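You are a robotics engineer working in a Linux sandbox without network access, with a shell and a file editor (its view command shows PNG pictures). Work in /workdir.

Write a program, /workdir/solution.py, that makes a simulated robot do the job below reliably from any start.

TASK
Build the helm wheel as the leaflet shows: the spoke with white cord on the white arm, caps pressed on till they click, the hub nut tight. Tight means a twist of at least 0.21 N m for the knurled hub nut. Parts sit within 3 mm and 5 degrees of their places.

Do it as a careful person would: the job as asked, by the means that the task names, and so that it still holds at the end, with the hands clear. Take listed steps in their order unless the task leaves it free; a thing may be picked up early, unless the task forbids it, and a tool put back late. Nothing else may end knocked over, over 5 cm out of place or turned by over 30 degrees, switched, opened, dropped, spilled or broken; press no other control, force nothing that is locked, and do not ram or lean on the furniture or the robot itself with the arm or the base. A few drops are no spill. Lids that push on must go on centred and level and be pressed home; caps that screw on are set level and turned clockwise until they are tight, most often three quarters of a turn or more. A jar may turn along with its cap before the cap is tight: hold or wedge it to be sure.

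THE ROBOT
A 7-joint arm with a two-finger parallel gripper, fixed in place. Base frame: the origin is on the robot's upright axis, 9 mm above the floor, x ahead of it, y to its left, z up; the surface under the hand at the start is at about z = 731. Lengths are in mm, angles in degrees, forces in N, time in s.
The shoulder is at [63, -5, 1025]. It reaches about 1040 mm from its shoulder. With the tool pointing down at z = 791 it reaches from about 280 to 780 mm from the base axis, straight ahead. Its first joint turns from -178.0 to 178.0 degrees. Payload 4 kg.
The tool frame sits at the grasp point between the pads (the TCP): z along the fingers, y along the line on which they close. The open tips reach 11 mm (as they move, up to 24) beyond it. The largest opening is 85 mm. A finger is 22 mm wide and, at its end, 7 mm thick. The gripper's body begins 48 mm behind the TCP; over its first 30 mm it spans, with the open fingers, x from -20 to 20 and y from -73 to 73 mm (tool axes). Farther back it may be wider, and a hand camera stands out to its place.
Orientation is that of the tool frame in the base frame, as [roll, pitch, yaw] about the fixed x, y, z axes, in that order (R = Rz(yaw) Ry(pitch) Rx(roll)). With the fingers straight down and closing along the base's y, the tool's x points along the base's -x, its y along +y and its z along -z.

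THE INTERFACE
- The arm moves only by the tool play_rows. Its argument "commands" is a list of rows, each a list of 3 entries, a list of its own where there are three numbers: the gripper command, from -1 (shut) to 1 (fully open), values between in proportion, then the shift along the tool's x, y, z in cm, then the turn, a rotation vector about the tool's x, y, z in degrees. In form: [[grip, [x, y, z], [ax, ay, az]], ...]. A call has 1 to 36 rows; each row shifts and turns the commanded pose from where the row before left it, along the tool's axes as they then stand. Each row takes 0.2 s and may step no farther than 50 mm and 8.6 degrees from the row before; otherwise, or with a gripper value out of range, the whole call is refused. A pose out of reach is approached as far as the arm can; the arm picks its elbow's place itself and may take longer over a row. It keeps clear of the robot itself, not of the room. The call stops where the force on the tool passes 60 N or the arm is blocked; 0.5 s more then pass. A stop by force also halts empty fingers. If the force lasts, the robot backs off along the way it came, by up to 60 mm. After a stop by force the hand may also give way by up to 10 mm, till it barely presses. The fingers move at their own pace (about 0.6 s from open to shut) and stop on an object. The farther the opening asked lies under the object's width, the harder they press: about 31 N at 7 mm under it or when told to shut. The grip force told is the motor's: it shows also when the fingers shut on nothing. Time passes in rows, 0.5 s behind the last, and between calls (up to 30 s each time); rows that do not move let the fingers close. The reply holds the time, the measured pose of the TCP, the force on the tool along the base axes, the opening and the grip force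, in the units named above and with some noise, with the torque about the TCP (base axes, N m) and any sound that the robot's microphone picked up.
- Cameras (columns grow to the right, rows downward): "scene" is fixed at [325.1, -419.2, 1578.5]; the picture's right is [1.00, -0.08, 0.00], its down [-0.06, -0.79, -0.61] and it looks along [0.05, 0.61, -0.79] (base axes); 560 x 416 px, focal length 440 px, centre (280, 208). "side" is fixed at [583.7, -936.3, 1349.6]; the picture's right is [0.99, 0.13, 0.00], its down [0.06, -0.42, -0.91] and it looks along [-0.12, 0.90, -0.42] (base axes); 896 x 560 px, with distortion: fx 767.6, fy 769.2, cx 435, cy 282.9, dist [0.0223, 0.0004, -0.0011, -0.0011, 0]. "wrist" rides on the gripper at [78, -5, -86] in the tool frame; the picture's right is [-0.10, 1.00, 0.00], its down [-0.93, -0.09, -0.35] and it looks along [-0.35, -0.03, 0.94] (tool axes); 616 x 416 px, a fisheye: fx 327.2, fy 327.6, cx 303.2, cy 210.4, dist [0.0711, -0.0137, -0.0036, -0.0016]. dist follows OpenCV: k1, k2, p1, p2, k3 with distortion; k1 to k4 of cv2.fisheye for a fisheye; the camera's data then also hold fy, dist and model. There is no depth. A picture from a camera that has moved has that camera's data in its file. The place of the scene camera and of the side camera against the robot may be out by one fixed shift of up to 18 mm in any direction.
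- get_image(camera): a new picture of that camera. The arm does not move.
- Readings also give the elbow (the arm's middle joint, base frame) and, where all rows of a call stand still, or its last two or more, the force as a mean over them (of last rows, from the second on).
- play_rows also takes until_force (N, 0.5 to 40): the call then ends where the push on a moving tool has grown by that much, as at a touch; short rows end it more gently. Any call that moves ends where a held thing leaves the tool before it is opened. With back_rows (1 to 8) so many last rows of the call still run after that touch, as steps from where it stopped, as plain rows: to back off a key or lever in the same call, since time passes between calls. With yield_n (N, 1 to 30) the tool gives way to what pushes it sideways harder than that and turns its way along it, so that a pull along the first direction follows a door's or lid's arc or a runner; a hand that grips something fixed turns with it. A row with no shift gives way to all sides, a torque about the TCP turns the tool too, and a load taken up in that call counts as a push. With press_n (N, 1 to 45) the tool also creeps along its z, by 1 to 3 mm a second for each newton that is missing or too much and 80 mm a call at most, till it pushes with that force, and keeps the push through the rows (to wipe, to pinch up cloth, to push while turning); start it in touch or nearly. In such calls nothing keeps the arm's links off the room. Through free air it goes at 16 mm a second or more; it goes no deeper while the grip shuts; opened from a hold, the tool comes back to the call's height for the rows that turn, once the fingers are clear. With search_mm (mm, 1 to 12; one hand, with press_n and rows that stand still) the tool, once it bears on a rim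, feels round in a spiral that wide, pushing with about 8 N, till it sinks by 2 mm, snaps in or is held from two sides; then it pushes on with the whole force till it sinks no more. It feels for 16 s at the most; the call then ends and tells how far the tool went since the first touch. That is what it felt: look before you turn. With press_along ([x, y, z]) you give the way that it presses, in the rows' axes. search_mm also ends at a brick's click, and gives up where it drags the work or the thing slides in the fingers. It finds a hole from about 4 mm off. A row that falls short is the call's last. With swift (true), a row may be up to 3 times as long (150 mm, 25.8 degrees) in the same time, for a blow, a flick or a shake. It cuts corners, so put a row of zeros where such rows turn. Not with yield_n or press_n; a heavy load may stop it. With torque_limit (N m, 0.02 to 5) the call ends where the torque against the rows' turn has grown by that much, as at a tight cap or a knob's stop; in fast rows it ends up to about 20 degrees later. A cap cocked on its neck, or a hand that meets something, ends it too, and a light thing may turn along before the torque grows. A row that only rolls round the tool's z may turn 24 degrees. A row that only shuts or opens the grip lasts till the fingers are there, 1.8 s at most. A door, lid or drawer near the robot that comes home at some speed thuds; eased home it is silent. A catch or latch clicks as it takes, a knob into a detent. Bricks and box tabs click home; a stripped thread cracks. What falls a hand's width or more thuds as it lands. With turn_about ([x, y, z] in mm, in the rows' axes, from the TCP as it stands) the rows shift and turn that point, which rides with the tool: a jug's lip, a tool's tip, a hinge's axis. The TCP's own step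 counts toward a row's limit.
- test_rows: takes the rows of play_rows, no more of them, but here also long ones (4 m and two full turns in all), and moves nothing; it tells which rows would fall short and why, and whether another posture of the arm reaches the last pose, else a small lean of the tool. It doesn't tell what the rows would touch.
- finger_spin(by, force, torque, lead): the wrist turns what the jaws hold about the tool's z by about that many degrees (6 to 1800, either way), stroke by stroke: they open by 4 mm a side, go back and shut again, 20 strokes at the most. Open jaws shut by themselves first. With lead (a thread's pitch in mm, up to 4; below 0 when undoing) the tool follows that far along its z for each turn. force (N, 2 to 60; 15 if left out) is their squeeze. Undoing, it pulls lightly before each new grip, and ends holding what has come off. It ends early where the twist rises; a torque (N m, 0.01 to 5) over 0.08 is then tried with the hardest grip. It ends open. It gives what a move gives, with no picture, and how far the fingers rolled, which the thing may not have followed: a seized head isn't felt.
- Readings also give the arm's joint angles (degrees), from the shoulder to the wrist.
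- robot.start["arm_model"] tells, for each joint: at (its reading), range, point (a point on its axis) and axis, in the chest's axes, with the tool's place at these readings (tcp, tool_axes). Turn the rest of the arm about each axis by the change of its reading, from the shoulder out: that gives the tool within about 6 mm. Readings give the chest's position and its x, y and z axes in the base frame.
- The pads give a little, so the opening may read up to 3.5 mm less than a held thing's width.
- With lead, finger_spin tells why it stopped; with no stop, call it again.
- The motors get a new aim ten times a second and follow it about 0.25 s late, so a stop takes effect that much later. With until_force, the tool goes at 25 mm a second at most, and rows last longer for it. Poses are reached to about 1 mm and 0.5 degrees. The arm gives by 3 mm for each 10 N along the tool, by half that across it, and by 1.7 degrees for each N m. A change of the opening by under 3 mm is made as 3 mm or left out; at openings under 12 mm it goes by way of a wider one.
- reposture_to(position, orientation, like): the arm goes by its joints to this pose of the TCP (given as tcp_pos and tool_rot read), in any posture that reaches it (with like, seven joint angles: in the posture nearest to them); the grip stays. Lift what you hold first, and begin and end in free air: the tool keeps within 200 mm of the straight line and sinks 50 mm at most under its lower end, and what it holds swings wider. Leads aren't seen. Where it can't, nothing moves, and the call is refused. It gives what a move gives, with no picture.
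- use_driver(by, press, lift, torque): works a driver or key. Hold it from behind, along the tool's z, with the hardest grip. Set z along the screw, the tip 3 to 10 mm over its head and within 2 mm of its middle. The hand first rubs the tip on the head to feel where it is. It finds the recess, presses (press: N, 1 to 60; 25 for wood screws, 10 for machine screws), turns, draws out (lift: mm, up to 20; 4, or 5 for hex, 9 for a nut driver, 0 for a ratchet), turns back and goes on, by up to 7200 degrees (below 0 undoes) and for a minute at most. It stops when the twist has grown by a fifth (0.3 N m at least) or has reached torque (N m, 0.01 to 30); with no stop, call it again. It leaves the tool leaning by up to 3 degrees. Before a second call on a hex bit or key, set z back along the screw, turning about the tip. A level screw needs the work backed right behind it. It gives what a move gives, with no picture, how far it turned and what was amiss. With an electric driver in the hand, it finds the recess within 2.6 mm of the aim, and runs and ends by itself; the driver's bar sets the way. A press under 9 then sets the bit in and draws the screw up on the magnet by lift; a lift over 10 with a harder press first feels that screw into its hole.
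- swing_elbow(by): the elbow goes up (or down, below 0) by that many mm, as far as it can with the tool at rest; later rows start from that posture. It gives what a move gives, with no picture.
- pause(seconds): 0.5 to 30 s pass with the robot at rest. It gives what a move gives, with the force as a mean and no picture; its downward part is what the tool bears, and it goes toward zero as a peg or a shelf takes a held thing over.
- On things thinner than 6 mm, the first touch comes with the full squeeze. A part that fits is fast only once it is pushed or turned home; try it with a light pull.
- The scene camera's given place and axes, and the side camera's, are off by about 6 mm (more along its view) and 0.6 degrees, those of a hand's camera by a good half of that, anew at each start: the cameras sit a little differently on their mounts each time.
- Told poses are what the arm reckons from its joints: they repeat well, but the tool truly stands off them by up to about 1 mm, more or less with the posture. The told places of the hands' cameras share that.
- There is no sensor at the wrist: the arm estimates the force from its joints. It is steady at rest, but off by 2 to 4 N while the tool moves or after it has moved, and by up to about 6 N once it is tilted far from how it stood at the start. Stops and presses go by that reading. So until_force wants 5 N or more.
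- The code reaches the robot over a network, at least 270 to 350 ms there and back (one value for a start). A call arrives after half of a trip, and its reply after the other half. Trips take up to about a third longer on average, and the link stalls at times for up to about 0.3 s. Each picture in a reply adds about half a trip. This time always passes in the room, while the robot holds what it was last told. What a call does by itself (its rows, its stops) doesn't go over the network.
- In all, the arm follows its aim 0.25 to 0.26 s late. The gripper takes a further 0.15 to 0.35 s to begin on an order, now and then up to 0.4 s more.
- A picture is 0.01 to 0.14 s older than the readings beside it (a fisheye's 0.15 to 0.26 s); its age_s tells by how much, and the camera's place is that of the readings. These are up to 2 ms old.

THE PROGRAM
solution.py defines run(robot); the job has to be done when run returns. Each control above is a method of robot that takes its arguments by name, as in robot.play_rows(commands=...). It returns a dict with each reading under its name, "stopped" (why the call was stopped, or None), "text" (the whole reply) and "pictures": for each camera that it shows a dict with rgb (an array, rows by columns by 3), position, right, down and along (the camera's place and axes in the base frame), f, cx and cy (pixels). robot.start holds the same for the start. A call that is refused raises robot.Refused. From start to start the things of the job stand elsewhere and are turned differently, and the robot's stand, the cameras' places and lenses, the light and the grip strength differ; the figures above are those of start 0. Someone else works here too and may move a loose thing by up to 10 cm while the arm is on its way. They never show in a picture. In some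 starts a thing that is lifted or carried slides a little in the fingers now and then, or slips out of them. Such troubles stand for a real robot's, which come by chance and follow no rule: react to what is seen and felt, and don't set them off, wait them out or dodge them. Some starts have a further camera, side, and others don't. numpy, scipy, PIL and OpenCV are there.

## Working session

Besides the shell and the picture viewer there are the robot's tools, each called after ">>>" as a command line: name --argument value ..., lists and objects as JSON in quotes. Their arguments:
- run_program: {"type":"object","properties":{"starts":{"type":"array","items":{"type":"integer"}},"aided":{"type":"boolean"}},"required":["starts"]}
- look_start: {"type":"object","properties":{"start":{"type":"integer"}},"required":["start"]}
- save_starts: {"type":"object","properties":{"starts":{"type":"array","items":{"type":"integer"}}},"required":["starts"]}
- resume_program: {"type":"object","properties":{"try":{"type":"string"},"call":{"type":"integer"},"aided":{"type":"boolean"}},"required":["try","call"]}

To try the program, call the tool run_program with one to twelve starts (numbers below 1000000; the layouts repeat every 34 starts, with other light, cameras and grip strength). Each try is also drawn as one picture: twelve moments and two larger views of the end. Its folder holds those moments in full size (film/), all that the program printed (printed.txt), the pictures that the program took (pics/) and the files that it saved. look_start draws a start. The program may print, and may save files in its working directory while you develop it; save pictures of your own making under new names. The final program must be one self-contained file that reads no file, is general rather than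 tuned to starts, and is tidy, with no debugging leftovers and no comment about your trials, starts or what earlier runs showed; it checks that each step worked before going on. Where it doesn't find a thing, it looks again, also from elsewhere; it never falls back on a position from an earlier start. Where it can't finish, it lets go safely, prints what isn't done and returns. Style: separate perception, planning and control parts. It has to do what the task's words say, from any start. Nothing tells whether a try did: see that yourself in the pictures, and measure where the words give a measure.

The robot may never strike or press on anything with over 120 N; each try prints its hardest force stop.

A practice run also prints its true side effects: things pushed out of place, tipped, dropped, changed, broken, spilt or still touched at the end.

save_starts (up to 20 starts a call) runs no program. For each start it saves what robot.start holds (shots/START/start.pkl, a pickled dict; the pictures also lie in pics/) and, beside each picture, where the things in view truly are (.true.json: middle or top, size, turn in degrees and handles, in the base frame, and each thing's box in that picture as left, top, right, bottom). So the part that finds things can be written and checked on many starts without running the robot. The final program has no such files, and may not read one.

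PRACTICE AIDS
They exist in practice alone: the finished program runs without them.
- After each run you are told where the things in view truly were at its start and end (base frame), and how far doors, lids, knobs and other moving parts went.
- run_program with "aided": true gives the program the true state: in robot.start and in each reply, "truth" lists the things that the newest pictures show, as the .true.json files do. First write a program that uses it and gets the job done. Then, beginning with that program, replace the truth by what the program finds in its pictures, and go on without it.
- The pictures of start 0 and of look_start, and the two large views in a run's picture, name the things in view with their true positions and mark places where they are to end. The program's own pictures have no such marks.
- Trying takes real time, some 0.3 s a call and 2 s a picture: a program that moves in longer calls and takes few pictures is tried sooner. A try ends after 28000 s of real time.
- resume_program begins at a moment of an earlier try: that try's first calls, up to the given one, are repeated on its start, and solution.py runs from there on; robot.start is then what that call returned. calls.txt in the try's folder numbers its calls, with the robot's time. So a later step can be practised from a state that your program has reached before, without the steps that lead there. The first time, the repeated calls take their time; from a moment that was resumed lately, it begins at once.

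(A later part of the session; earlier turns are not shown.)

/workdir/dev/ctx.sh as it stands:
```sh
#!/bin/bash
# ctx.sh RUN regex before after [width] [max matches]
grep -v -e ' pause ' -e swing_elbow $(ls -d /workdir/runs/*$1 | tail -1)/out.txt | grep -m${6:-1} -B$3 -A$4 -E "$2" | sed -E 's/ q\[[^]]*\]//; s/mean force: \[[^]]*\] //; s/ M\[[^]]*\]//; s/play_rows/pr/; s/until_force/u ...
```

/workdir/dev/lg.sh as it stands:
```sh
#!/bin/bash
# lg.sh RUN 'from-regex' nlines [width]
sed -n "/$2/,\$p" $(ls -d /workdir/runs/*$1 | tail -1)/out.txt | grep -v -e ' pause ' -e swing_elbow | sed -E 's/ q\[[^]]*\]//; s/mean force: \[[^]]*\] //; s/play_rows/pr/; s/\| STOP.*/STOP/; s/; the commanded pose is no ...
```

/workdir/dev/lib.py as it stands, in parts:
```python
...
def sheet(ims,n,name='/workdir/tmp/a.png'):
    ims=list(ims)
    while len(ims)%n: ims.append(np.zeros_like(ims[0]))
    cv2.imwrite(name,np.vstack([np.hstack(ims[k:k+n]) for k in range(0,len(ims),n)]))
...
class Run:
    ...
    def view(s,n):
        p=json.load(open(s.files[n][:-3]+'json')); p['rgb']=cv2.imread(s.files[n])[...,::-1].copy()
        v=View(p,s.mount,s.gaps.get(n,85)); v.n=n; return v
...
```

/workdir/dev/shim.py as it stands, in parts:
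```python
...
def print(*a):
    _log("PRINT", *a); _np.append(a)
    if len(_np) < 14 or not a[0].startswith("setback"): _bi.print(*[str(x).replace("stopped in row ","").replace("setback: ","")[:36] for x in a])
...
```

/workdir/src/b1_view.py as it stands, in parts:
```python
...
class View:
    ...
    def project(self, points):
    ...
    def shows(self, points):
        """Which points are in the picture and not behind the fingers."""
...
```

```bash
cd /workdir && cat src/b1_view.py src/b2_survey.py dev/lib.py dev/show.py
```

```text
# ======================================================================================
# Perception
# ======================================================================================

def fingertip(gap):
    """How far the finger tips reach beyond the TCP at this opening."""
    return float(np.interp(gap, [0, 15, 30, 45, 60, 75, 85], [24.3, 24, 23, 21.2, 18.4, 14.5, 11]))


def told_pose(picture):
    """The pose of a picture's camera as the robot tells it: x right, y down, z along."""
    left, _, right = np.linalg.svd(np.c_[picture["right"], picture["down"], picture["along"]])
    out = np.eye(4)
    out[:3, :3], out[:3, 3] = left @ right, picture["position"]
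    return out


class Mount:
    """Where the hand camera sits on the tool: as told, and as found by calibration."""

    def __init__(self, told):
        self.told, self.true = told, told


class View:
    """A picture; for the hand camera with its mount and the opening of the fingers."""

    def __init__(self, picture, mount=Mount(np.eye(4)), gap=None):
        self.rgb, self.mount, self.gap = np.asarray(picture["rgb"]), mount, gap
        self.tool = told_pose(picture) @ inverse(mount.told)
        self.focal = np.array([picture["f"], picture.get("fy", picture["f"])])
        self.centre = np.array([picture["cx"], picture["cy"]])
        self.fisheye = picture.get("model") == "fisheye"
        self.dist = np.array(picture.get("dist", np.zeros(5)), float)

    @property
    def camera(self):
        return self.tool @ self.mount.true

    @property
    def eye(self):
        return self.camera[:3, 3]

    def project(self, points):
        x, y, z = np.moveaxis(apply(inverse(self.camera), points), -1, 0)
        if self.fisheye:
            off_axis = np.maximum(np.hypot(x, y), 1e-9)
            angle = np.minimum(np.arctan2(off_axis, z), 1.4)
            scale = angle * np.polyval(np.r_[self.dist[::-1], 1], angle ** 2) / off_axis
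            x, y = x * scale, y * scale
        else:
            k1, k2, p1, p2, k3 = self.dist
            x, y = x / np.maximum(z, 1), y / np.maximum(z, 1)
            r2 = np.minimum(x * x + y * y, 3)
            scale = np.polyval([k3, k2, k1, 1], r2)
            x, y = (x * scale + 2 * p1 * x * y + p2 * (r2 + 2 * x * x),
                    y * scale + 2 * p2 * x * y + p1 * (r2 + 2 * y * y))
        return np.stack([x, y], -1) * self.focal + self.centre

    def colours(self, pixels):
        """The colours at a two-dimensional array of pixels."""
        return cv2.remap(self.rgb.astype(np.float32), pixels.astype(np.float32), None,
                         cv2.INTER_LINEAR, borderMode=cv2.BORDER_REPLICATE)

    def shows(self, points):
        """Which points are in the picture and not behind the fingers."""
        pixels = self.project(points)
        rows, columns = self.rgb.shape[:2]
        shown = within(pixels[..., 0], 4, columns - 5) & within(pixels[..., 1], 4, rows - 5)
        shown &= np.linalg.norm((pixels - self.centre) / self.focal, axis=-1) < 1.05
        if self.gap is None:
            return shown
        eye = self.mount.true[:3, 3]
        rays = apply(inverse(self.tool), points[shown]) - eye
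        rays[abs(rays) < 1e-6] = 1e-6
        half, tip = self.gap / 2, fingertip(self.gap)
        boxes = [((-12, half - 0.7, tip - 39), (12, half + 9, tip + 1)),
                 ((-9, half, tip - 50), (9, half + 12, tip - 14)),
                 ((-21, half - 1.5, tip - 62), (21, half + 20, tip - 37)),
                 ((-21, 0.85 * half, -90), (21, half + 40, tip - 50))]
        free = np.ones(len(rays), bool)
        for box in boxes:
            for side in (1, -1):
                hits = (np.array(box) * (1, side, 1) - eye)[:, None] / rays
                enter, leave = hits.min(0).max(-1), hits.max(0).min(-1)
                free &= (enter > leave) | (enter > 1)
        shown[shown] = free
        return shown


def hidden_by(shape, place, points, eye):
    """Which points lie behind a thing, seen from the eye."""
    back = inverse(place)
    points, eye = apply(back, points), apply(back, eye)
    rays = unit(eye - points)
    climb = np.maximum(rays[:, 2], 0.25)
    first = np.maximum(-points[:, 2] / climb, 0) + 2.5
    last = np.maximum((shape.top - points[:, 2]) / climb, first)
    steps = first + np.linspace(0, 1, 24)[:, None] ** 1.5 * (last - first)
    return shape.inside(points + steps[..., None] * rays).any(0)


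def outline(shape, place, view, screens=()):
    """Points on the edges that a view shows of a thing, and the edges' directions."""
    eye = apply(inverse(place), view.eye)
    points, first, second = shape.edges.swapaxes(0, 1)
    rays = unit(eye - points)
    facing = np.stack([(first * rays).sum(1), (second * rays).sum(1)])
    sharp = (first * second).sum(1) < 0.3
    keep = (facing.max(0) > 0) & ((facing.min(0) <= 0) | (sharp & (facing.min(0) > 0.15)))
    skin, normals = shape.skin.swapaxes(0, 1)
    rays = unit(eye - skin)
    grazing = within((normals * rays).sum(1), -0.03, 0.06)
    points = np.concatenate([points[keep], skin[grazing]])
    along = unit(np.concatenate([np.cross(first, second)[keep], np.cross(normals, rays)[grazing]]))
    keep = view.shows(apply(place, points))
    for screen in [(shape, place), *screens]:
        keep[keep] = ~hidden_by(*screen, apply(place, points[keep]), view.eye)
    return points[keep], along[keep]


class EdgeScan:
    """How strong an edge the pictures show across each point of a thing's outline."""

    STEP = 0.5      # pixels between samples
    FAINT = 0.03    # relative change of colour per pixel that counts as an edge

    def __init__(self, shape, place, views, screens, reach):
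        self.offsets = np.arange(-reach, reach + 0.01, self.STEP)
        strengths, slopes = [np.zeros((0, len(self.offsets)))], [np.zeros((0, 6))]
        for view in views:
            points, along = outline(shape, place, view, screens)
            if len(points) == 0:
                continue
            pixels = view.project(apply(place, points))
            along = unit(view.project(apply(place, points + 0.1 * along)) - pixels)
            across = along[:, ::-1] * (1, -1)
            lines = pixels[:, None] + self.offsets[:, None] * across[:, None]
            colours = sum(view.colours(lines + k * along[:, None]) for k in (-1.2, 0, 1.2)) / 3
            strengths.append(self.edge_strength(colours))
            moved = [view.project(apply(place @ twist(0.01 * axis), points)) for axis in np.eye(6)]
            slopes.append(((np.array(moved) - pixels) * across).sum(-1).T / 0.01)
        self.strength, self.slope = np.concatenate(strengths), np.concatenate(slopes)

    def edge_strength(self, colours):
        change = ndimage.gaussian_filter1d(colours, 0.7 / self.STEP, 1, order=1, mode="nearest")
        level = ndimage.gaussian_filter1d(colours, 5 / self.STEP, 1, mode="nearest") + 15
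        red, green, blue = np.moveaxis(change / level / self.STEP, -1, 0)
        return np.sqrt(((red + green + blue) / 3) ** 2 + 2 * (red - green) ** 2 + (green - blue) ** 2)

    def best_move(self, spans):
        """The move (a twist) within these spans that lays most of the outline on edges."""
        chance = np.random.default_rng(0)
        some = chance.permutation(len(self.slope))[:700]
        worth = self.strength[some] / (self.strength[some] + 2 * self.FAINT)
        worth = ndimage.gaussian_filter1d(worth, 0.8 / self.STEP, 1)
        count = min(14 ** np.count_nonzero(spans), 4000)
        moves = chance.uniform(-1, 1, (count, 6)) * spans
        for spread in (0.25, 0.15, 0.1, 0.05, 0):
            index = np.rint((moves @ self.slope[some].T - self.offsets[0]) / self.STEP).astype(int)
            score = worth[np.arange(len(some)), index.clip(0, len(self.offsets) - 1)].sum(1)
            best = moves[np.argsort(-score)[:3 + count // 100]]
            moves = best.repeat(15, 0)
            moves = np.r_[best, np.clip(chance.normal(moves, spread * spans), -spans, spans)]
        return best[0]

    def misses(self, move, tolerance):
        """How far, in pixels, the nearest clear edge lies from each point after a move."""
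        left, middle, right = self.strength[:, :-2], self.strength[:, 1:-1], self.strength[:, 2:]
        peak = (middle >= left) & (middle > right) & (middle > self.FAINT)
        shift = 0.5 * (left - right) / np.minimum(left - 2 * middle + right, -1e-9)
        miss = self.offsets[1:-1] + self.STEP * shift * peak - (self.slope @ move)[:, None]
        worth = peak * middle * np.exp(-0.5 * (miss / tolerance) ** 2)
        best = np.arange(len(miss)), worth.argmax(1)
        return np.where(peak[best], miss[best], 99.0)


@dataclass
class Fit:
    place: np.ndarray
    quality: float      # the share of the outline that lies on edges
    count: int          # how many points of the outline were in view


def fit_shape(shape, guess, views, leeway, search=None, screens=()):
    """Lays a thing's outline on the edges in the views.

    `leeway` tells how far off the guess may be along and about the thing's own axes,
    `search` how widely to look for it first, `screens` what else hides it.
    """
    place, stiffness = guess, np.diag(1 / np.maximum(leeway, 1e-3) ** 2)
    if search is not None:
        scan = EdgeScan(shape, place, views, screens, 30)
        if len(scan.slope):
            place = place @ twist(scan.best_move(np.array(search, float)))
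    for tolerances in ((3, 2.5, 2, 1.5), (1.5, 1.2, 1, 1)):
        scan, move = EdgeScan(shape, place, views, screens, 9), np.zeros(6)
        if len(scan.slope) < 10:
            return Fit(guess, 0.0, 0)
        drift = untwist(inverse(guess) @ place)
        for tolerance in tolerances:
            miss = scan.misses(move, tolerance)
            weight = 0.5 * np.clip(1 - (miss / (2 * tolerance)) ** 2, 0, 1) ** 2
            pull = scan.slope.T * weight
            move += np.linalg.solve(pull @ scan.slope + stiffness,
                                    pull @ miss - stiffness @ (drift + move))
        place = place @ twist(move)
    return Fit(place, float(np.mean(abs(scan.misses(move, 1)) < 1.2)), len(scan.slope))


CELL = 2.0      # mm for each cell of a map


def tints(colours):
    """Redness and yellowness, which light and shade leave alone."""
    return -np.diff(np.log(colours + 8), axis=-1)


class TableMap:
    """The tints of a square of the table from above, each cell from the views most over it."""

    def __init__(self, views, middle, half, height, leaflet=None):
        self.corner = np.asarray(middle[:2]) - half
        x, y = np.meshgrid(*(start + np.arange(0, 2 * half, CELL) for start in self.corner))
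        self.points = np.stack([x, y, np.full_like(x, height)], -1)
        total, weights = np.zeros(x.shape + (2,)), np.zeros(x.shape)
        for view in views:
            shown = view.shows(self.points)
            if leaflet is not None:
                coarse = self.points[::3, ::3]
                behind = hidden_by(SHAPES["leaflet"], leaflet, coarse.reshape(-1, 3), view.eye)
                behind = ndimage.binary_dilation(behind.reshape(coarse.shape[:2]))
                shown &= ~behind.repeat(3, 0).repeat(3, 1)[:len(x), :len(x)]
            slant = np.hypot(x - view.eye[0], y - view.eye[1]) / (view.eye[2] - height)
            weight = shown * (np.exp(-(slant / 0.32) ** 2) + 1e-12)
            total += weight[..., None] * tints(view.colours(view.project(self.points)))
            weights += weight
        self.seen = weights > 0
        self.tint = (total / np.maximum(weights, 1e-30)[..., None]).astype(np.float32)

    def cell(self, points):
        index = np.rint((np.asarray(points)[..., :2] - self.corner) / CELL).astype(int)
        index = np.clip(index, 0, len(self.seen) - 1)
        return index[..., 1], index[..., 0]

    def against(self, table_tint):
        """How much redder and yellower than the table each cell is."""
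        return np.moveaxis((self.tint - table_tint) * self.seen[..., None], -1, 0)

    def bare(self, table_tint):
        """The cells that show the bare table."""
        smooth = [cv2.GaussianBlur(layer, None, 1.0) for layer in self.against(table_tint)]
        return self.seen & (np.hypot(*smooth) < 0.06)

    def under(self, things, margin):
        """The cells that these things cover."""
        clear = np.ones(self.seen.shape, np.uint8)
        for thing in things:
            clear[self.cell(thing.hull)] = 0
        return cv2.distanceTransform(clear, cv2.DIST_L2, 5) * CELL < margin


class TableTop:
    """The table's extent: the hull of the largest stretch of bare table on a map."""

    def __init__(self, chart, table_tint):
        patches, _ = ndimage.label(ndimage.binary_opening(chart.bare(table_tint), iterations=3))
        largest = patches == np.bincount(patches[patches > 0]).argmax()
        top = np.zeros(largest.shape, np.uint8)
        cv2.fillConvexPoly(top, cv2.convexHull(cv2.findNonZero(largest.astype(np.uint8))), 1)
        self.chart, self.depth = chart, cv2.distanceTransform(top, cv2.DIST_L2, 5) * CELL

    def inset(self, points):
        """How far within the table's edge the points lie."""
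        return self.depth[self.chart.cell(points)]

    def spots(self):
        return self.chart.points[::7, ::7, :2][self.depth[::7, ::7] > 30]


def stencil(inner, border, reach, yaw):
    """A filter that gives the mean within a footprint less the mean round it."""
    x, y = np.meshgrid(*[np.arange(-reach, reach + 1, CELL)] * 2)
    points = apply(pose(yaw=-yaw), np.stack([x, y, np.zeros_like(x)], -1))
    inner, border = inner(points), border(points)
    return (inner / inner.sum() - border / border.sum()).astype(np.float32)


def part_stencil(kind, yaw):
    height = WOOD_THICK / 2 if kind in WOODEN else 1.0

    def solid(points):
        return SHAPES[kind].inside(points + height * UP)

    def inner(points):
        return solid(points) & ~((kind == "spoke") & within(points[..., 0], CORD[0] - 3, CORD[1] + 3))

    def border(points):
        return within(ndimage.distance_transform_edt(~solid(points)) * CELL, 3, 10)

    return stencil(inner, border, {"spoke": 110, "rim": 72, "plate": 58}.get(kind, 28), yaw)


def best_response(layer, stencils):
    """For each cell the best answer of the stencils, and the yaw of the one that gave it."""
    best, turn = np.full(layer.shape, -1.0, np.float32), np.zeros(layer.shape)
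    for yaw, kernel in stencils:
        score = cv2.filter2D(layer.astype(np.float32), -1, kernel, borderType=cv2.BORDER_CONSTANT)
        turn[score > best] = yaw
        best = np.maximum(best, score)
    return best, turn


def spot_frame(views, middle, half, table):
    """The wheel frame's rough pose, how sure that is, and the table's tint between its arms."""
    chart = TableMap(views, middle, half, table + BASE_THICK)
    if not chart.seen.any():
        return pose(), 0.0, np.zeros(2)
    warmth = chart.tint.sum(-1)
    warmth[~chart.seen] = np.median(warmth[chart.seen])
    reach = 146
    radius = np.hypot(*np.meshgrid(*[np.arange(-reach, reach + 1, CELL)] * 2))
    pattern = np.select([radius < 46, radius < 109, radius < 133], [1, 0.12, 1], 0)
    padded = np.pad(warmth, len(radius) // 2, mode="edge")
    score = cv2.matchTemplate(padded, pattern.astype(np.float32), cv2.TM_CCOEFF_NORMED)
    score *= cv2.blur(chart.seen.astype(np.float32), radius.shape) > 0.7
    best = np.unravel_index(score.argmax(), score.shape)
    centre, angles = chart.points[best], np.arange(360.0)
    rings = chart.cell(centre + np.arange(60, 100, CELL)[:, None, None] * direction(angles))
    table_tint = np.median(chart.tint[rings], (0, 1))
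    around = ndimage.gaussian_filter1d(warmth[rings].mean(0), 3, mode="wrap")
    white = sum(np.roll(around, turn) for turn in range(60, 360, 60)) - around
    return pose(*centre[:2], table, angles[white.argmax()]), float(score[best]), table_tint


def spot_leaflet(views, middle, table_tint):
    """The leaflet's pose, by the straight edge where its paper meets the table; or None."""
    chart, half = TableMap(views, middle, 640, middle[2] + 3), SHEET_WIDTH / 2
    pale = chart.seen & ~chart.bare(table_tint) & (np.minimum(*chart.against(table_tint)) < 0)
    on_table = TableTop(chart, table_tint).depth > 12
    paper = np.where(on_table, ndimage.binary_fill_holes(pale & on_table), 0.5)

    def inner(p):
        return (abs(p[..., 0]) < half) & within(p[..., 1], 0, 60)

    def border(p):
        beside = within(abs(p[..., 0]) - half - 0.5 * np.maximum(p[..., 1], 0), 5, 70)
        return ((abs(p[..., 0]) < half) & within(p[..., 1], -30, 0)) | (beside & within(p[..., 1], 0, 70))

    score, turn = best_response(paper, ((yaw, stencil(inner, border, 330, yaw)) for yaw in range(0, 360, 3)))
    best = np.unravel_index(score.argmax(), score.shape)
    place = pose(*chart.points[best][:2], middle[2], turn[best])
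    for search in ((30, 12, 0, 0, 0, 3), (15, 5, 0, 0, 0, 1)):
        place = fit_shape(SHAPES["leaflet"], place, nearest_views(views, place, 6), (10, 10, 0, 0, 0, 3), search).place
    return place if score[best] > 0.5 else None


def nearest_views(views, place, count):
    point = place[:3, 3]
    showing = [view for view in views if view.shows(point[None])[0]]
    return sorted(showing, key=lambda view: np.linalg.norm(view.eye[:2] - point[:2]))[:count]
import glob,pickle,time,sys
for _f in sorted(glob.glob('/workdir/src/*.py')): exec(compile(open(_f).read(),_f,'exec'))
np.set_printoptions(precision=2,suppress=True,linewidth=170)
STARTS=[0,1,3,4,8,9,12,13,14,16,18,21,22,27,31,32]
def toolpose(p,r):
    T=np.eye(4); T[:3,:3]=Rotation.from_euler('xyz',r,degrees=True).as_matrix(); T[:3,3]=p; return T
KIND={'wheel frame':'frame','king spoke':'spoke','spoke':'spoke','rim piece':'rim','hub plate':'plate','pin cap':'cap','hub nut':'nut'}
def tpose(t):
    k=KIND[t['name']]; T=pose(*t['centre'][:2],t['foot_top_z'][0],t['yaw'])
    return k,T@pose(*{'spoke':(9,0),'rim':(0,4.7)}.get(k,(0,0)))
def load(s):
    L=pickle.load(open(f'/workdir/data/s{s}.pkl','rb')); meta=L.pop()
    M=[inverse(toolpose(e['pos'],e['rot']))@told_pose(e['pic']) for e in L]
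    m=Mount(M[0]@twist(np.mean([untwist(inverse(M[0])@x) for x in M],0)))
    V=[]
    for e in L:
        v=View(e['pic'],m,85); v.tag=e['tag']; v.q=e['q']; V.append(v)
    return V,m,meta
def draw(view,items,zoom=2,crop=None,screens=()):
    im=cv2.resize(view.rgb[...,::-1],None,fx=zoom,fy=zoom,interpolation=cv2.INTER_CUBIC); allp=[]
    for shape,place,*col in items:
        p,_=outline(shape,place,view,screens)
        if not len(p): continue
        px=(view.project(apply(place,p))+.5)*zoom-.5; allp.append(px)
        for x,y in px: cv2.circle(im,(int(round(x)),int(round(y))),1 if zoom>2.5 else 0,col[0] if col else (0,255,0),-1)
    if crop:
        c=(np.concatenate(allp).min(0)+np.concatenate(allp).max(0))/2 if allp else np.array(im.shape[1::-1])/2
        im=cv2.getRectSubPix(im,crop,(float(int(c[0]))+.5,float(int(c[1]))+.5))
    return im
def sheet(ims,n,name='/workdir/tmp/a.png'):
    ims=list(ims)
    while len(ims)%n: ims.append(np.zeros_like(ims[0]))
    cv2.imwrite(name,np.vstack([np.hstack(ims[k:k+n]) for k in range(0,len(ims),n)]))
import json
class Run:
    def __init__(s,name):
        s.dir=sorted(glob.glob(f'/workdir/runs/*{name}'))[-1]; s.rec=pickle.load(open(s.dir+'/rec.pkl','rb'))
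        s.files=[None]+sorted((f for f in glob.glob(s.dir+'/pics/*.png') if '/000_' not in f[-16:]),key=lambda f:int(f.split('/')[-1].split('_')[0]))
        s.fits=[r for r in s.rec if r['tag']=='fit']; s.benches=[r for r in s.rec if r['tag']=='bench']
        s.mount=Mount(s.fits[-1]['told']); s.mount.true=s.fits[-1]['true']
        s.gaps={n:g for r in s.fits for n,g in zip(r['pics'],r['gaps'])}
        s.gaps.update({r['pic']:r['gap'] for r in s.rec if r['tag']=='view'})
        s.truth={r['pic']:r['truth'] for r in s.rec if r['tag']=='truth'}
    def view(s,n):
        p=json.load(open(s.files[n][:-3]+'json')); p['rgb']=cv2.imread(s.files[n])[...,::-1].copy()
        v=View(p,s.mount,s.gaps.get(n,85)); v.n=n; return v
    def shape(s,name,filled):
        if name!='wheel': return SHAPES[name]
        sh=SHAPES['frame']
        for sl,f in zip(leaflet_slots(),filled):
            if f: sh=sh.joined(SHAPES[sl.kind],sl.seat)
        return sh
    def show(s,n,zoom=1.5,fits=True):
        v=s.view(n); im=cv2.resize(v.rgb[...,::-1],None,fx=zoom,fy=zoom,interpolation=cv2.INTER_CUBIC)
        last={}
        for r in s.fits:
            if n in r['pics'] and fits: last[r['shape']]=r
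        for k,r in last.items():
            p,_=outline(s.shape(k,r['filled']),r['place'],v,[(s.shape(a,r['filled']),b) for a,b in r['screens']])
            for x,y in (v.project(apply(r['place'],p))+.5)*zoom-.5: cv2.circle(im,(int(round(x)),int(round(y))),1 if zoom>1.9 or k not in("frame","wheel") else 0,(0,255,0) if k in('frame','wheel') else (255,255,0),-1)
        cv2.putText(im,'%d '%n+' '.join('%s %.2f'%(k,r['q']) for k,r in last.items()),(5,18),0,.6,(0,0,255),2); return im
exec(open('/workdir/dev/lib.py').read())
# show.py RUN zoom cols pic...   (negative pic = no overlay)
R=Run(sys.argv[1]); sheet([R.show(abs(int(n)),float(sys.argv[2]),int(n)>0) for n in sys.argv[4:]],int(sys.argv[3]))
```

```bash
cd /workdir && dev/lg.sh 014_start23 'DROP nut' 400 200 | grep -v -e '^#.*pr n=' -e PIC | head -70
```

```text
   DBG DROP nut left 79 r 80
== SETBACK in seat test drop nut
== SETBACK in fetch test drop nut
== SETBACK in advance test drop nut
PRINT setback: test drop nut
== back_off (2362s)
== look_around [405.64 287.51 818.6 ] (2364s)
== find_wheel list (2382s)
   loose 1 nut!90@356,262/-171 s0.81
== shift_wheel [-9.9 -9.9  0. ] (2386s)
   fit wheel pic 171 q 0.78 n 1997 [ 0.24  0.1  -0.29  0.04  0.09 -0.01] 0.3s
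#882 pr until_force=8.0 n=10 g=30 d=[-0.2 -0.1 45.1] | t2019.7 [357.1 351.1 801.3] [180.0 -0.1 49.9] F[0.8 1.0 -2.2] M[-0.03 0.14 0.26] gap30.0 gf0.1 
#884 pr until_force=25 n=5 g=0 d=[-13.9 -1.1 0.0] | t2023.3 [350.8 344.2 801.6] [-180.0 -0.7 49.9] F[4.1 5.4 -2.1] M[0.15 0.06 0.03] gap11.5 gf22.0 
== let_go (2439s)
   -> fetch True
== look_around [350.85 343.94 735.32] (2457s)
== find_wheel list (2474s)
   loose 1 nut!90@357,262/53 s0.87
== shift_wheel [-9.9 -9.9  0. ] (2478s)
   fit wheel pic 176 q 0.81 n 2006 [-0.01 -0.1  -0.34  0.03  0.1   0.02] 0.3s
#904 pr until_force=8.0 n=9 g=30 d=[0.0 0.1 45.0] | t2061.7 [351.5 345.2 800.9] [179.8 0.1 49.7] F[-1.5 1.0 -2.0] M[-0.03 -0.21 0.2] gap30.4 gf0.0 
#906 pr until_force=25 n=5 g=0 d=[-14.0 -1.2 0.0] | t2065.1 [344.5 337.8 801.2] [179.8 -0.5 49.7] F[5.5 5.1 -2.2] M[0.19 0.31 -0.02] gap11.5 gf21.4 
== let_go (2528s)
   -> fetch True
== look_around [344.41 337.83 735.32] (2546s)
== find_wheel list (2562s)
   loose 1 nut!90@357,262/-10 s0.82
== pick grasp(nut!90@357,262/-10 s0.82 -> None cost=53 open=39 polar=[399.  41. 770. 138.  16.   0.]) (2566s)
   fit nut pic 181 q 0.78 n 165 [-0.   -0.82 -0.35 -3.4  -0.    0.  ] 0.0s
#928 pr until_force=8.0 n=6 g=39 d=[0.0 0.0 28.0] | t2111.4 [364.1 261.9 776.7] [-179.8 -15.8 -177.8] F[-0.5 -1.0 -0.9] M[0.15 0.05 0.15] gap38.4 gf0.2 stopped in row 6: force was asked; the commanded
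== SETBACK in pick the fingers met something
== SETBACK in fetch the fingers met something
== SETBACK in advance the fingers met something
PRINT setback: the fingers met something
== back_off (2584s)
== look_around [357.3  261.5  752.74] (2601s)
== find_wheel list (2622s)
   loose 1 nut!90@356,261/-147 s0.79
   -> fetch False
== search (2625s)
== survey (2625s)
   loose 1 nut@364,262/0 s0.64
== look_around [364.28 261.61 735.32] (2707s)
== find_wheel list (2729s)
   loose 1 nut!90@357,261/-130 s0.75
   -> fetch False
== search (2733s)
== survey (2733s)
   loose 1 nut@364,262/0 s0.64
== look_around [364.13 262.46 735.32] (2816s)
== find_wheel list (2838s)
   loose 1 nut!90@357,261/174 s0.79
   -> fetch False
== search (2842s)
== survey (2842s)
   loose 0
== look_around [369.26 263.34 746.32] (2921s)
== find_wheel list (2941s)
   loose 1 nut!90@356,261/-137 s0.81
== look_around [344.75 338.04 735.32] (2945s)
== find_wheel list (2961s)
   loose 1 nut!90@357,262/27 s0.87
== pick grasp(nut!90@357,262/27 s0.87 -> None cost=91 open=39 polar=[399.  41. 770. 138.  16.  -0.]) (2964s)
   fit nut pic 244 q 0.75 n 169 [-0.   -0.86 -0.28 -3.52 -0.    0.  ] 0.0s
#1133 pr until_force=8.0 n=6 g=39 d=[0.0 0.0 28.0] | t2569.3 [363.4 261.9 776.7] [-180.0 -15.8 -177.1] F[-1.1 -0.5 -1.1] M[0.07 0.04 0.09] gap38.4 gf0.0 stopped in row 6: force was asked; the commande
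== SETBACK in pick the fingers met something
== SETBACK in fetch the fingers met something
== SETBACK in advance the fingers met something
PRINT setback: the fingers met something
== back_off (2978s)
```

```bash
cd /workdir && dev/lg.sh 014_start29 'DROP nut' 400 200 | grep -v -e '^#.*pr n=' -e PIC | head -50
```

```text
   DBG DROP nut left 76 r 78
== SETBACK in seat test drop nut
== SETBACK in fetch test drop nut
== SETBACK in advance test drop nut
PRINT setback: test drop nut
== back_off (2113s)
== look_around [462.38 -47.44 826.7 ] (2115s)
== find_wheel list (2133s)
   loose 1 nut@462,-53/-0 s0.86
   -> fetch False
== search (2137s)
== survey (2137s)
   loose 1 nut@461,-53/-0 s0.85
== look_around [461.18 -52.69 744.32] (2221s)
== find_wheel list (2245s)
   loose 1 nut@462,-53/-0 s0.86
   -> fetch False
== search (2250s)
== survey (2250s)
   loose 1 nut@461,-52/-0 s0.85
== look_around [461.21 -52.38 744.32] (2335s)
== find_wheel list (2358s)
   loose 1 nut@462,-53/-0 s0.83
   -> fetch False
== search (2362s)
== survey (2362s)
   loose 1 nut@461,-52/0 s0.79
== look_around [460.98 -51.57 744.32] (2447s)
== find_wheel list (2470s)
   loose 1 nut@462,-53/-0 s0.80
   -> fetch False
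== search (2475s)
== survey (2475s)
   loose 1 nut@461,-53/-0 s0.89
== finish (2558s)
== inspect (2558s)
== find_wheel list (2583s)
   height king spoke pics 209 4 q 0.85 -1.1
   height spoke 1 pics 209 4 q 0.87 -0.6
   height spoke 2 pics 209 4 q 0.90 -0.7
   height spoke 3 pics 209 4 q 0.93 -0.0
   height spoke 4 pics 209 4 q 0.91 -0.2
   height spoke 5 pics 209 4 q 0.93 -0.7
   height rim piece 1 pics 209 4 q 0.93 -0.1
   height rim piece 2 pics 209 4 q 0.88 -0.6
   height rim piece 3 pics 209 4 q 0.95 -1.1
   height rim piece 4 pics 209 4 q 0.93 -1.3
   height rim piece 5 pics 209 4 q 0.95 -1.2
   height rim piece 6 pics 209 4 q 0.91 0.4
   height cap 1 pics 209 4 q 0.85 -0.4
```

```bash
cd /workdir && python3 dev/show.py 014_start23 1.3 2 -181 -244 -178 -179 && cp tmp/a.png tmp/b.png && python3 dev/show.py 014_start29 1.3 2 -209 -210 -211 -212
```

```text
(no output)
```

View /workdir/tmp/b.png

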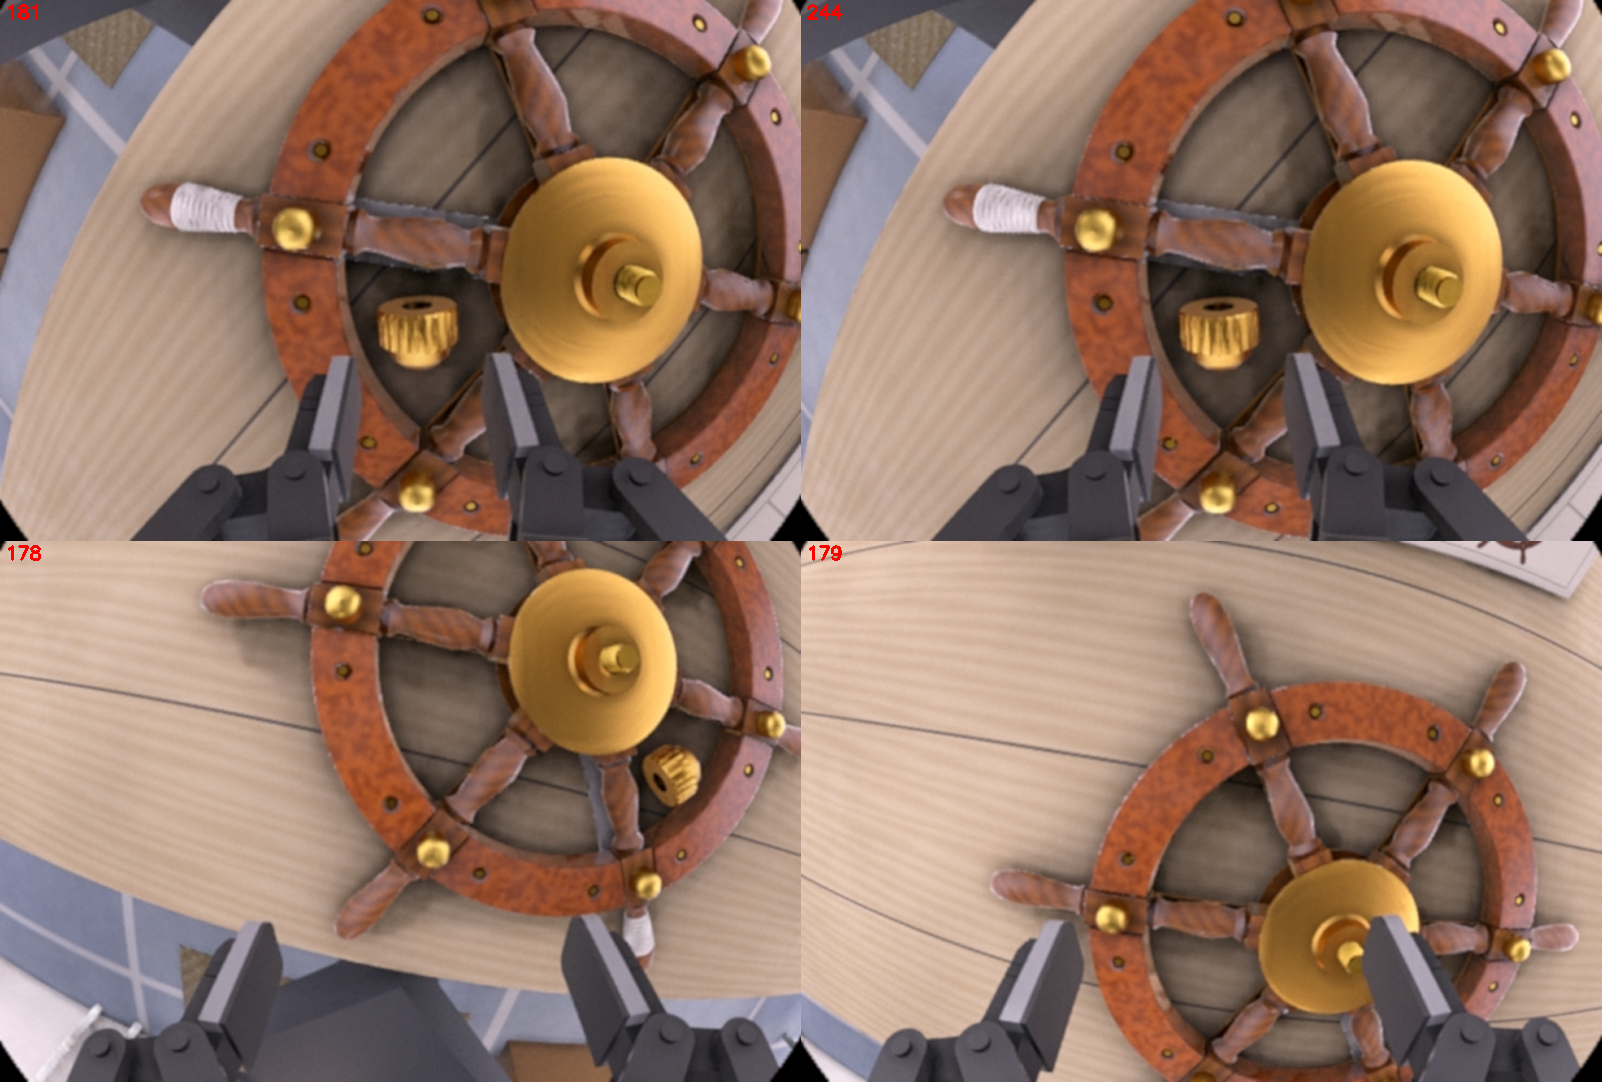

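View /workdir/tmp/a.png

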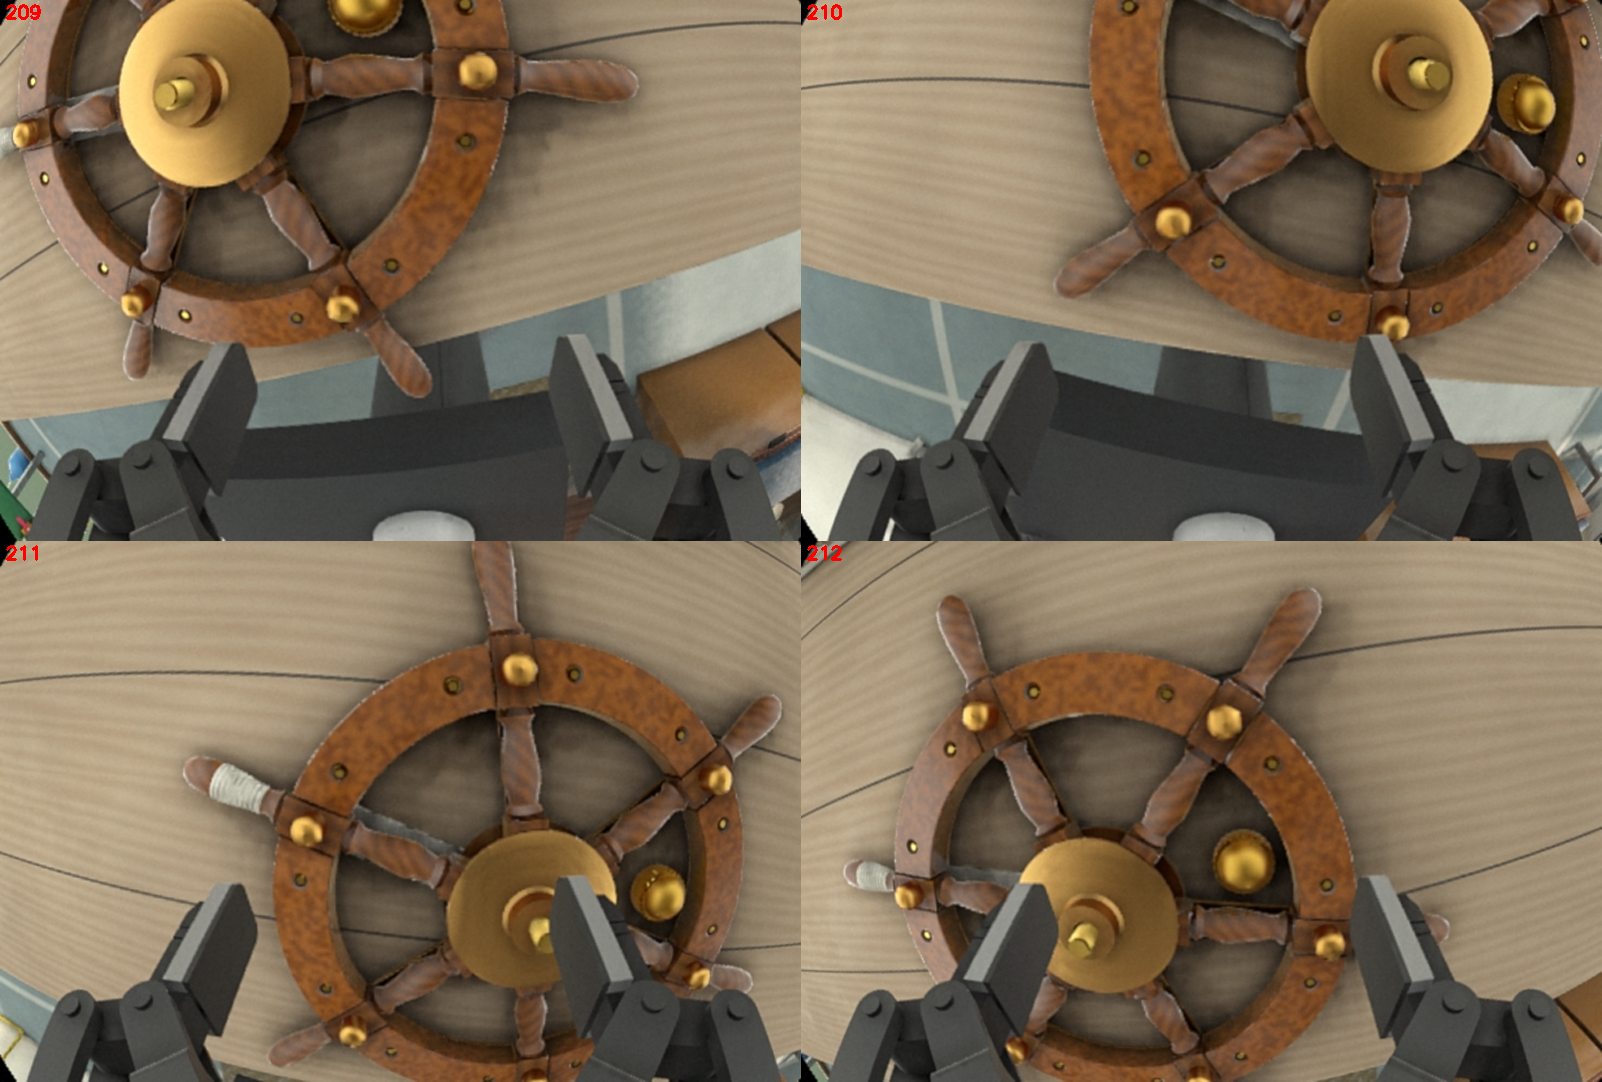

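```bash
cd /workdir && cat dev/t_close.py | head -30; cat > tmp/t.py <<'E'
__name__='x'; exec(open('/workdir/dev/t_close.py').read())
R=Run('014_start23')
b=[b for b in R.benches if b['pic']<=180][-1]
print(b['pic'],b['loose'])
E
python3 tmp/t.py; dev/ctx.sh 014_start23 '^#928' 4 3 250; dev/ctx.sh 014_start23 'missed the spoke' 16 0 220 1
```

```text
exec(open('/workdir/dev/lib.py').read())
import re
def looks(R):
    out=[];cur=None
    for l in open(R.dir+'/out.txt'):
        m=re.match(r'== look_around \[(.*)\]',l)
        if m: cur=[np.array([float(x) for x in m[1].split()]),[]]; out.append(cur)
        m=re.match(r'#\d+ PIC (\d+)',l)
        if m and cur and len(cur[1])<4: cur[1].append(int(m[1]))
    res=[]
    for p,pics in out:
        B=[b for b in R.benches if pics and b['pic']>=pics[-1]]
        if len(pics)==4 and B: res.append((p,pics,B[0]))
    return res
def things(b):
    return [Part('frame',b['frame'])]+[Part(s.kind,b['frame']@s.seat) for s,f in zip(leaflet_slots(),b['filled']) if f],[Part(p['kind'],p['place'],p['score'],p['king']) for p in b['loose']]
_tops={}
def bench_of(R,b):
    B=Bench(Reach(pickle.load(open('/workdir/shots/0/start.pkl','rb')))); B.frame,B.leaflet,B.tint=b['frame'],b['leaflet'],b['tint']
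    B.loose=things(b)[1]
    for s,f in zip(B.slots,b['filled']): s.filled=f
    if R.dir not in _tops:
        R.benches=[x for x in R.benches if x['leaflet'] is not None]; n=R.benches[0]['pic']; _tops[R.dir]=TableTop(TableMap([R.view(k) for k in range(n-12,n+1)],R.benches[0]['frame'][:3,3],800,B.table+11,B.leaflet),B.tint)
    B.top=_tops[R.dir]; return B
if __name__=='__main__':
  for d in sorted(glob.glob('runs/010*')):
    R=Run(d[5:]); print(d,[(pics[0],int(apart(p,b['frame'][:3,3])),sum(b['filled'])) for p,pics,b in looks(R)])
180 [{'kind': 'nut', 'place': array([[  0.  ,   0.02,   1.  , 356.67],
       [ -0.  ,   1.  ,  -0.02, 261.75],
       [ -1.  ,  -0.  ,   0.  , 751.02],
       [  0.  ,   0.  ,   0.  ,   1.  ]]), 'score': 0.823404255319149, 'king': False}]
#923 pr n=33 g=39 d=[-42.2 -43.4 34.8] | t2103.3 [374.4 261.9 813.7] [-179.9 -15.8 179.0] F[-0.9 1.3 -1.6] gap38.4 gf0.0 
#926 PIC 181
   fit nut pic 181 q 0.78 n 165 [-0.   -0.82 -0.35 -3.4  -0.    0.  ] 0.0s
#927 pr n=2 g=39 d=[0.4 0.0 17.0] | t2109.1 [369.6 261.8 796.6] [-179.9 -15.8 -177.7] F[0.9 -0.7 -2.1] gap38.4 gf0.1 
#928 pr uf=8.0 n=6 g=39 d=[0.0 0.0 28.0] | t2111.4 [364.1 261.9 776.7] [-179.8 -15.8 -177.8] F[-0.5 -1.0 -0.9] gap38.4 gf0.2 stopped in row 6: the force on the tool changed by as much as was asked
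== SETBACK in pick the fingers met something
== SETBACK in fetch the fingers met something
== SETBACK in advance the fingers met something
   height spoke 2 pics 33 4 q 0.32 None
   height spoke 3 pics 33 4 q 0.24 None
   traces spoke pics 33 spoke!180@462,402/20 s0.88 [ 462.36  402.17  759.64 -177.2   -30.85   -0.05] maxq 0.88 13s
   loose 17 plate@786,185/0 s0.96 rim@668,347/-178 s0.95 rim@474,109/-31 s0.91 rim@615,273/-53 s0.92 rim@426,54/-58 s0.87 rim@523,154/-37 s0.86 rim@552,220/-53 s0.78 spoke@88,686/131 s0.90 spoke@162,775/-16 s0.82 nut@523
== pick grasp(spoke!180@462,402/20 s0.88 -> None cost=169 open=34 polar=[531.  47. 777. -27. -32.   0.]) (479s)
#158 pr n=21 g=34 d=[-47.7 -54.2 48.9] | t406.4 [445.5 396.4 815.4] [180.0 32.1 19.7] F[0.3 -1.4 -3.8] gap33.6 gf0.1 
#160 PIC 37
   fit spoke pic 37 q 0.80 n 163 [ 0.85  0.27  0.    0.   -0.   -0.1 ] 0.0s
#161 pr n=2 g=34 d=[0.7 0.4 16.5] | t409.6 [438.0 393.2 801.3] [180.0 32.1 19.7] F[0.9 -1.5 -2.9] gap33.6 gf0.0 
#162 pr uf=8.0 n=6 g=34 d=[0.0 0.0 28.0] | t411.7 [423.8 387.8 777.6] [-179.9 32.1 19.7] F[1.3 -1.4 -2.4] gap33.6 gf0.0 
#163 pr n=1 g=0 d=[0.0 0.0 0.0] | t413.1 [423.7 387.6 777.2] [180.0 32.1 19.7] F[1.4 -0.9 -3.3] gap15.5 gf22.3 
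== let_go (499s)
#164 pr n=2 g=22 d=[0.0 0.0 0.0] | t414.8 [423.7 387.6 777.3] [180.0 32.1 19.7] F[1.3 -0.8 -3.4] gap22.5 gf0.1 
#165 pr n=1 g=22 d=[0.0 0.0 0.0] | t415.9 [423.7 387.6 777.2] [180.0 32.1 19.7] F[1.3 -0.7 -3.3] gap22.5 gf0.2 
#166 pr n=4 g=22 d=[0.0 0.0 -15.0] | t417.6 [431.1 390.5 789.8] [180.0 32.1 19.7] F[-1.0 -0.1 -4.5] gap22.5 gf0.0 
#167 pr n=3 g=22 d=[-13.2 -0.1 -31.2] | t419.0 [436.3 392.8 823.6] [-179.9 32.0 19.7] F[0.4 -0.4 -2.5] gap22.5 gf0.1 
== SETBACK in pick the fingers missed the spoke
```

```bash
cd /workdir && cat > tmp/t2.py <<'E'
exec(open('/workdir/dev/lib.py').read())
for s in (18,30):
    R=Run(f'014_start{s}')
    n=max(R.truth)
    print(s,n)
    for t in R.truth[n]:
        if t['name']=='rim piece': print(t)
E
python3 tmp/t2.py | cut -c1-260
```

```text
18 162
{'name': 'rim piece', 'centre': [439.0, -30.0, 750.0], 'size': [117.0, 39.0, 20.0], 'yaw': 163.0, 'tilt': 0, 'foot_top_z': [740.0, 760.0]}
{'name': 'rim piece', 'centre': [553.0, -4.0, 750.0], 'size': [117.0, 39.0, 20.0], 'yaw': -137.0, 'tilt': 0, 'foot_top_z': [740.0, 760.0]}
{'name': 'rim piece', 'centre': [394.0, 166.0, 750.0], 'size': [117.0, 39.0, 20.0], 'yaw': 43.0, 'tilt': 0, 'foot_top_z': [740.0, 760.0]}
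{'name': 'rim piece', 'centre': [360.0, 55.0, 750.0], 'size': [117.0, 39.0, 20.0], 'yaw': -77.0, 'tilt': 180, 'foot_top_z': [740.0, 760.0]}
{'name': 'rim piece', 'centre': [507.0, 193.0, 750.0], 'size': [117.0, 39.0, 20.0], 'yaw': -17.0, 'tilt': 0, 'foot_top_z': [740.0, 760.0]}
{'name': 'rim piece', 'centre': [587.0, 108.0, 750.0], 'size': [117.0, 39.0, 20.0], 'yaw': -77.0, 'tilt': 0, 'foot_top_z': [740.0, 760.0]}
30 146
{'name': 'rim piece', 'centre': [380.0, 215.0, 745.0], 'size': [117.0, 39.0, 20.0], 'yaw': 71.0, 'tilt': 0, 'foot_top_z': [735.0, 755.0]}
{'name': 'rim piece', 'centre': [466.0, 293.0, 745.0], 'size': [117.0, 39.0, 20.0], 'yaw': 11.0, 'tilt': 0, 'foot_top_z': [735.0, 755.0]}
{'name': 'rim piece', 'centre': [403.0, 101.0, 745.0], 'size': [117.0, 39.0, 20.0], 'yaw': 131.0, 'tilt': 0, 'foot_top_z': [735.0, 755.0]}
{'name': 'rim piece', 'centre': [577.0, 256.0, 745.0], 'size': [117.0, 39.0, 20.0], 'yaw': 132.0, 'tilt': 180, 'foot_top_z': [735.0, 755.0]}
{'name': 'rim piece', 'centre': [601.0, 142.0, 745.0], 'size': [117.0, 39.0, 20.0], 'yaw': -108.0, 'tilt': 0, 'foot_top_z': [735.0, 755.0]}
{'name': 'rim piece', 'centre': [513.0, 64.0, 745.0], 'size': [117.0, 39.0, 20.0], 'yaw': -169.0, 'tilt': 0, 'foot_top_z': [735.0, 755.0]}
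```

```bash
cd /workdir && dev/lg.sh 014_start18 'DROP rim' 300 200 | grep -v -e '^#.*pr ' -e 'SETBACK' | head -42 | cut -c1-150; cat > tmp/t2.py <<'E'
exec(open('/workdir/dev/lib.py').read())
ims=[]
for s in (18,30):
    R=Run(f'014_start{s}')
    n=max(R.truth)
    T=[t for t in R.truth[n] if t['name']=='rim piece']
    T=sorted(T,key=lambda t:-t['tilt'])[:3]
    for t in T:
        c=np.array(t['centre'])
        vs=[R.view(k) for k in range(n-30,n+1)]
        vs=[v for v in vs if v.shows(c+np.array([[0,0,0],[40,0,0],[-40,0,0],[0,40,0],[0,-40,0.]])).all()]
        v=min(vs,key=lambda v:np.linalg.norm(v.eye-c))
        p=v.project(c)
        im=cv2.resize(cv2.getRectSubPix(v.rgb[...,::-1],(180,180),(float(p[0]),float(p[1]))),None,fx=2.8,fy=2.8,interpolation=cv2.INTER_CUBIC)
        cv2.putText(im,f"{s} tilt {t['tilt']}",(5,20),0,.7,(0,255,0),2); ims.append(im)
sheet(ims,3)
E
python3 tmp/t2.py
```

```text
   DBG DROP rim left 4 r 125
PRINT setback: test drop rim
== back_off (1201s)
== look_around [352.5  49.3 803.4] (1203s)
#465 PIC 91
#468 PIC 92
#471 PIC 93
#474 PIC 94
== find_wheel list (1222s)
   loose 11 plate@357,-446/0 s0.96 rim@696,-368/-75 s0.96 rim@616,455/-80 s0.89 cap@658,-276/0 s0.97 cap@284,-103/0 s0.97 cap@347,-367/0 s0.88 nut@501
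== pick grasp(rim@696,-368/-75 s0.96 -> rim piece 5 cost=20 open=44 polar=[734. -30. 765. -45.   8.   0.]) (1226s)
#477 PIC 95
   fit rim pic 95 q 0.90 n 188 [ 0.33 -0.66 -0.   -0.   -0.   -0.12] 0.0s
== seat rim piece 5 [  -0. -121.    4.    0.    0.  180.] (1239s)
== lower_into rim piece 5 [  -0. -121.    4.    0.    0.  180.] False (1251s)
#486 PIC 96
   fit rim pic 96 q 0.86 n 169 [-0.06  0.6  -2.47  0.   -0.28  1.12] 0.5s
   fit wheel pic 96 q 0.77 n 809 [ 0.56  0.38 -0.02 -0.02  0.05  0.  ] 0.1s
   -> lower_into True
== let_go (1267s)
== height_of rim piece 5 (1275s)
#494 PIC 97
   fit wheel pic 97 q 0.79 n 1253 [ 0.13  0.04 -0.28 -0.08  0.01 -0.07] 0.2s
   height rim piece 5 pics 97 1 q 0.90 2.0
   -> fetch True
== pick grasp(rim@616,455/-80 s0.89 -> rim piece 6 cost=21 open=44 polar=[ 718.   39.  765. -120.   -8.    0.]) (1278s)
#497 PIC 98
   fit rim pic 98 q 0.75 n 189 [-0.29  2.51 -0.   -0.   -0.    2.54] 0.0s
== seat rim piece 6 [ 104.79  -60.5     4.     -0.     -0.   -120.  ] (1290s)
== lower_into rim piece 6 [ 104.79  -60.5     4.     -0.     -0.   -120.  ] False (1298s)
#504 PIC 99
   fit rim pic 99 q 0.88 n 171 [-0.32  0.51  0.12  0.    0.   -0.55] 0.5s
   fit wheel pic 99 q 0.75 n 704 [-0.04  0.55 -0.56 -0.03  0.03 -0.01] 0.1s
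   -> lower_into True
== let_go (1315s)
== height_of rim piece 6 (1324s)
#512 PIC 100
   fit wheel pic 100 q 0.77 n 1138 [-0.27  0.1  -0.45 -0.11  0.11 -0.06] 0.2s
   height rim piece 6 pics 100 1 q 0.91 0.3
   -> fetch True
== pick grasp(rim@310,41/-78 s0.92 -> rim piece 2 cost=31 open=44 polar=[253.   9. 765.  93.  16.  -0.]) (1326s)
#517 PIC 101
```

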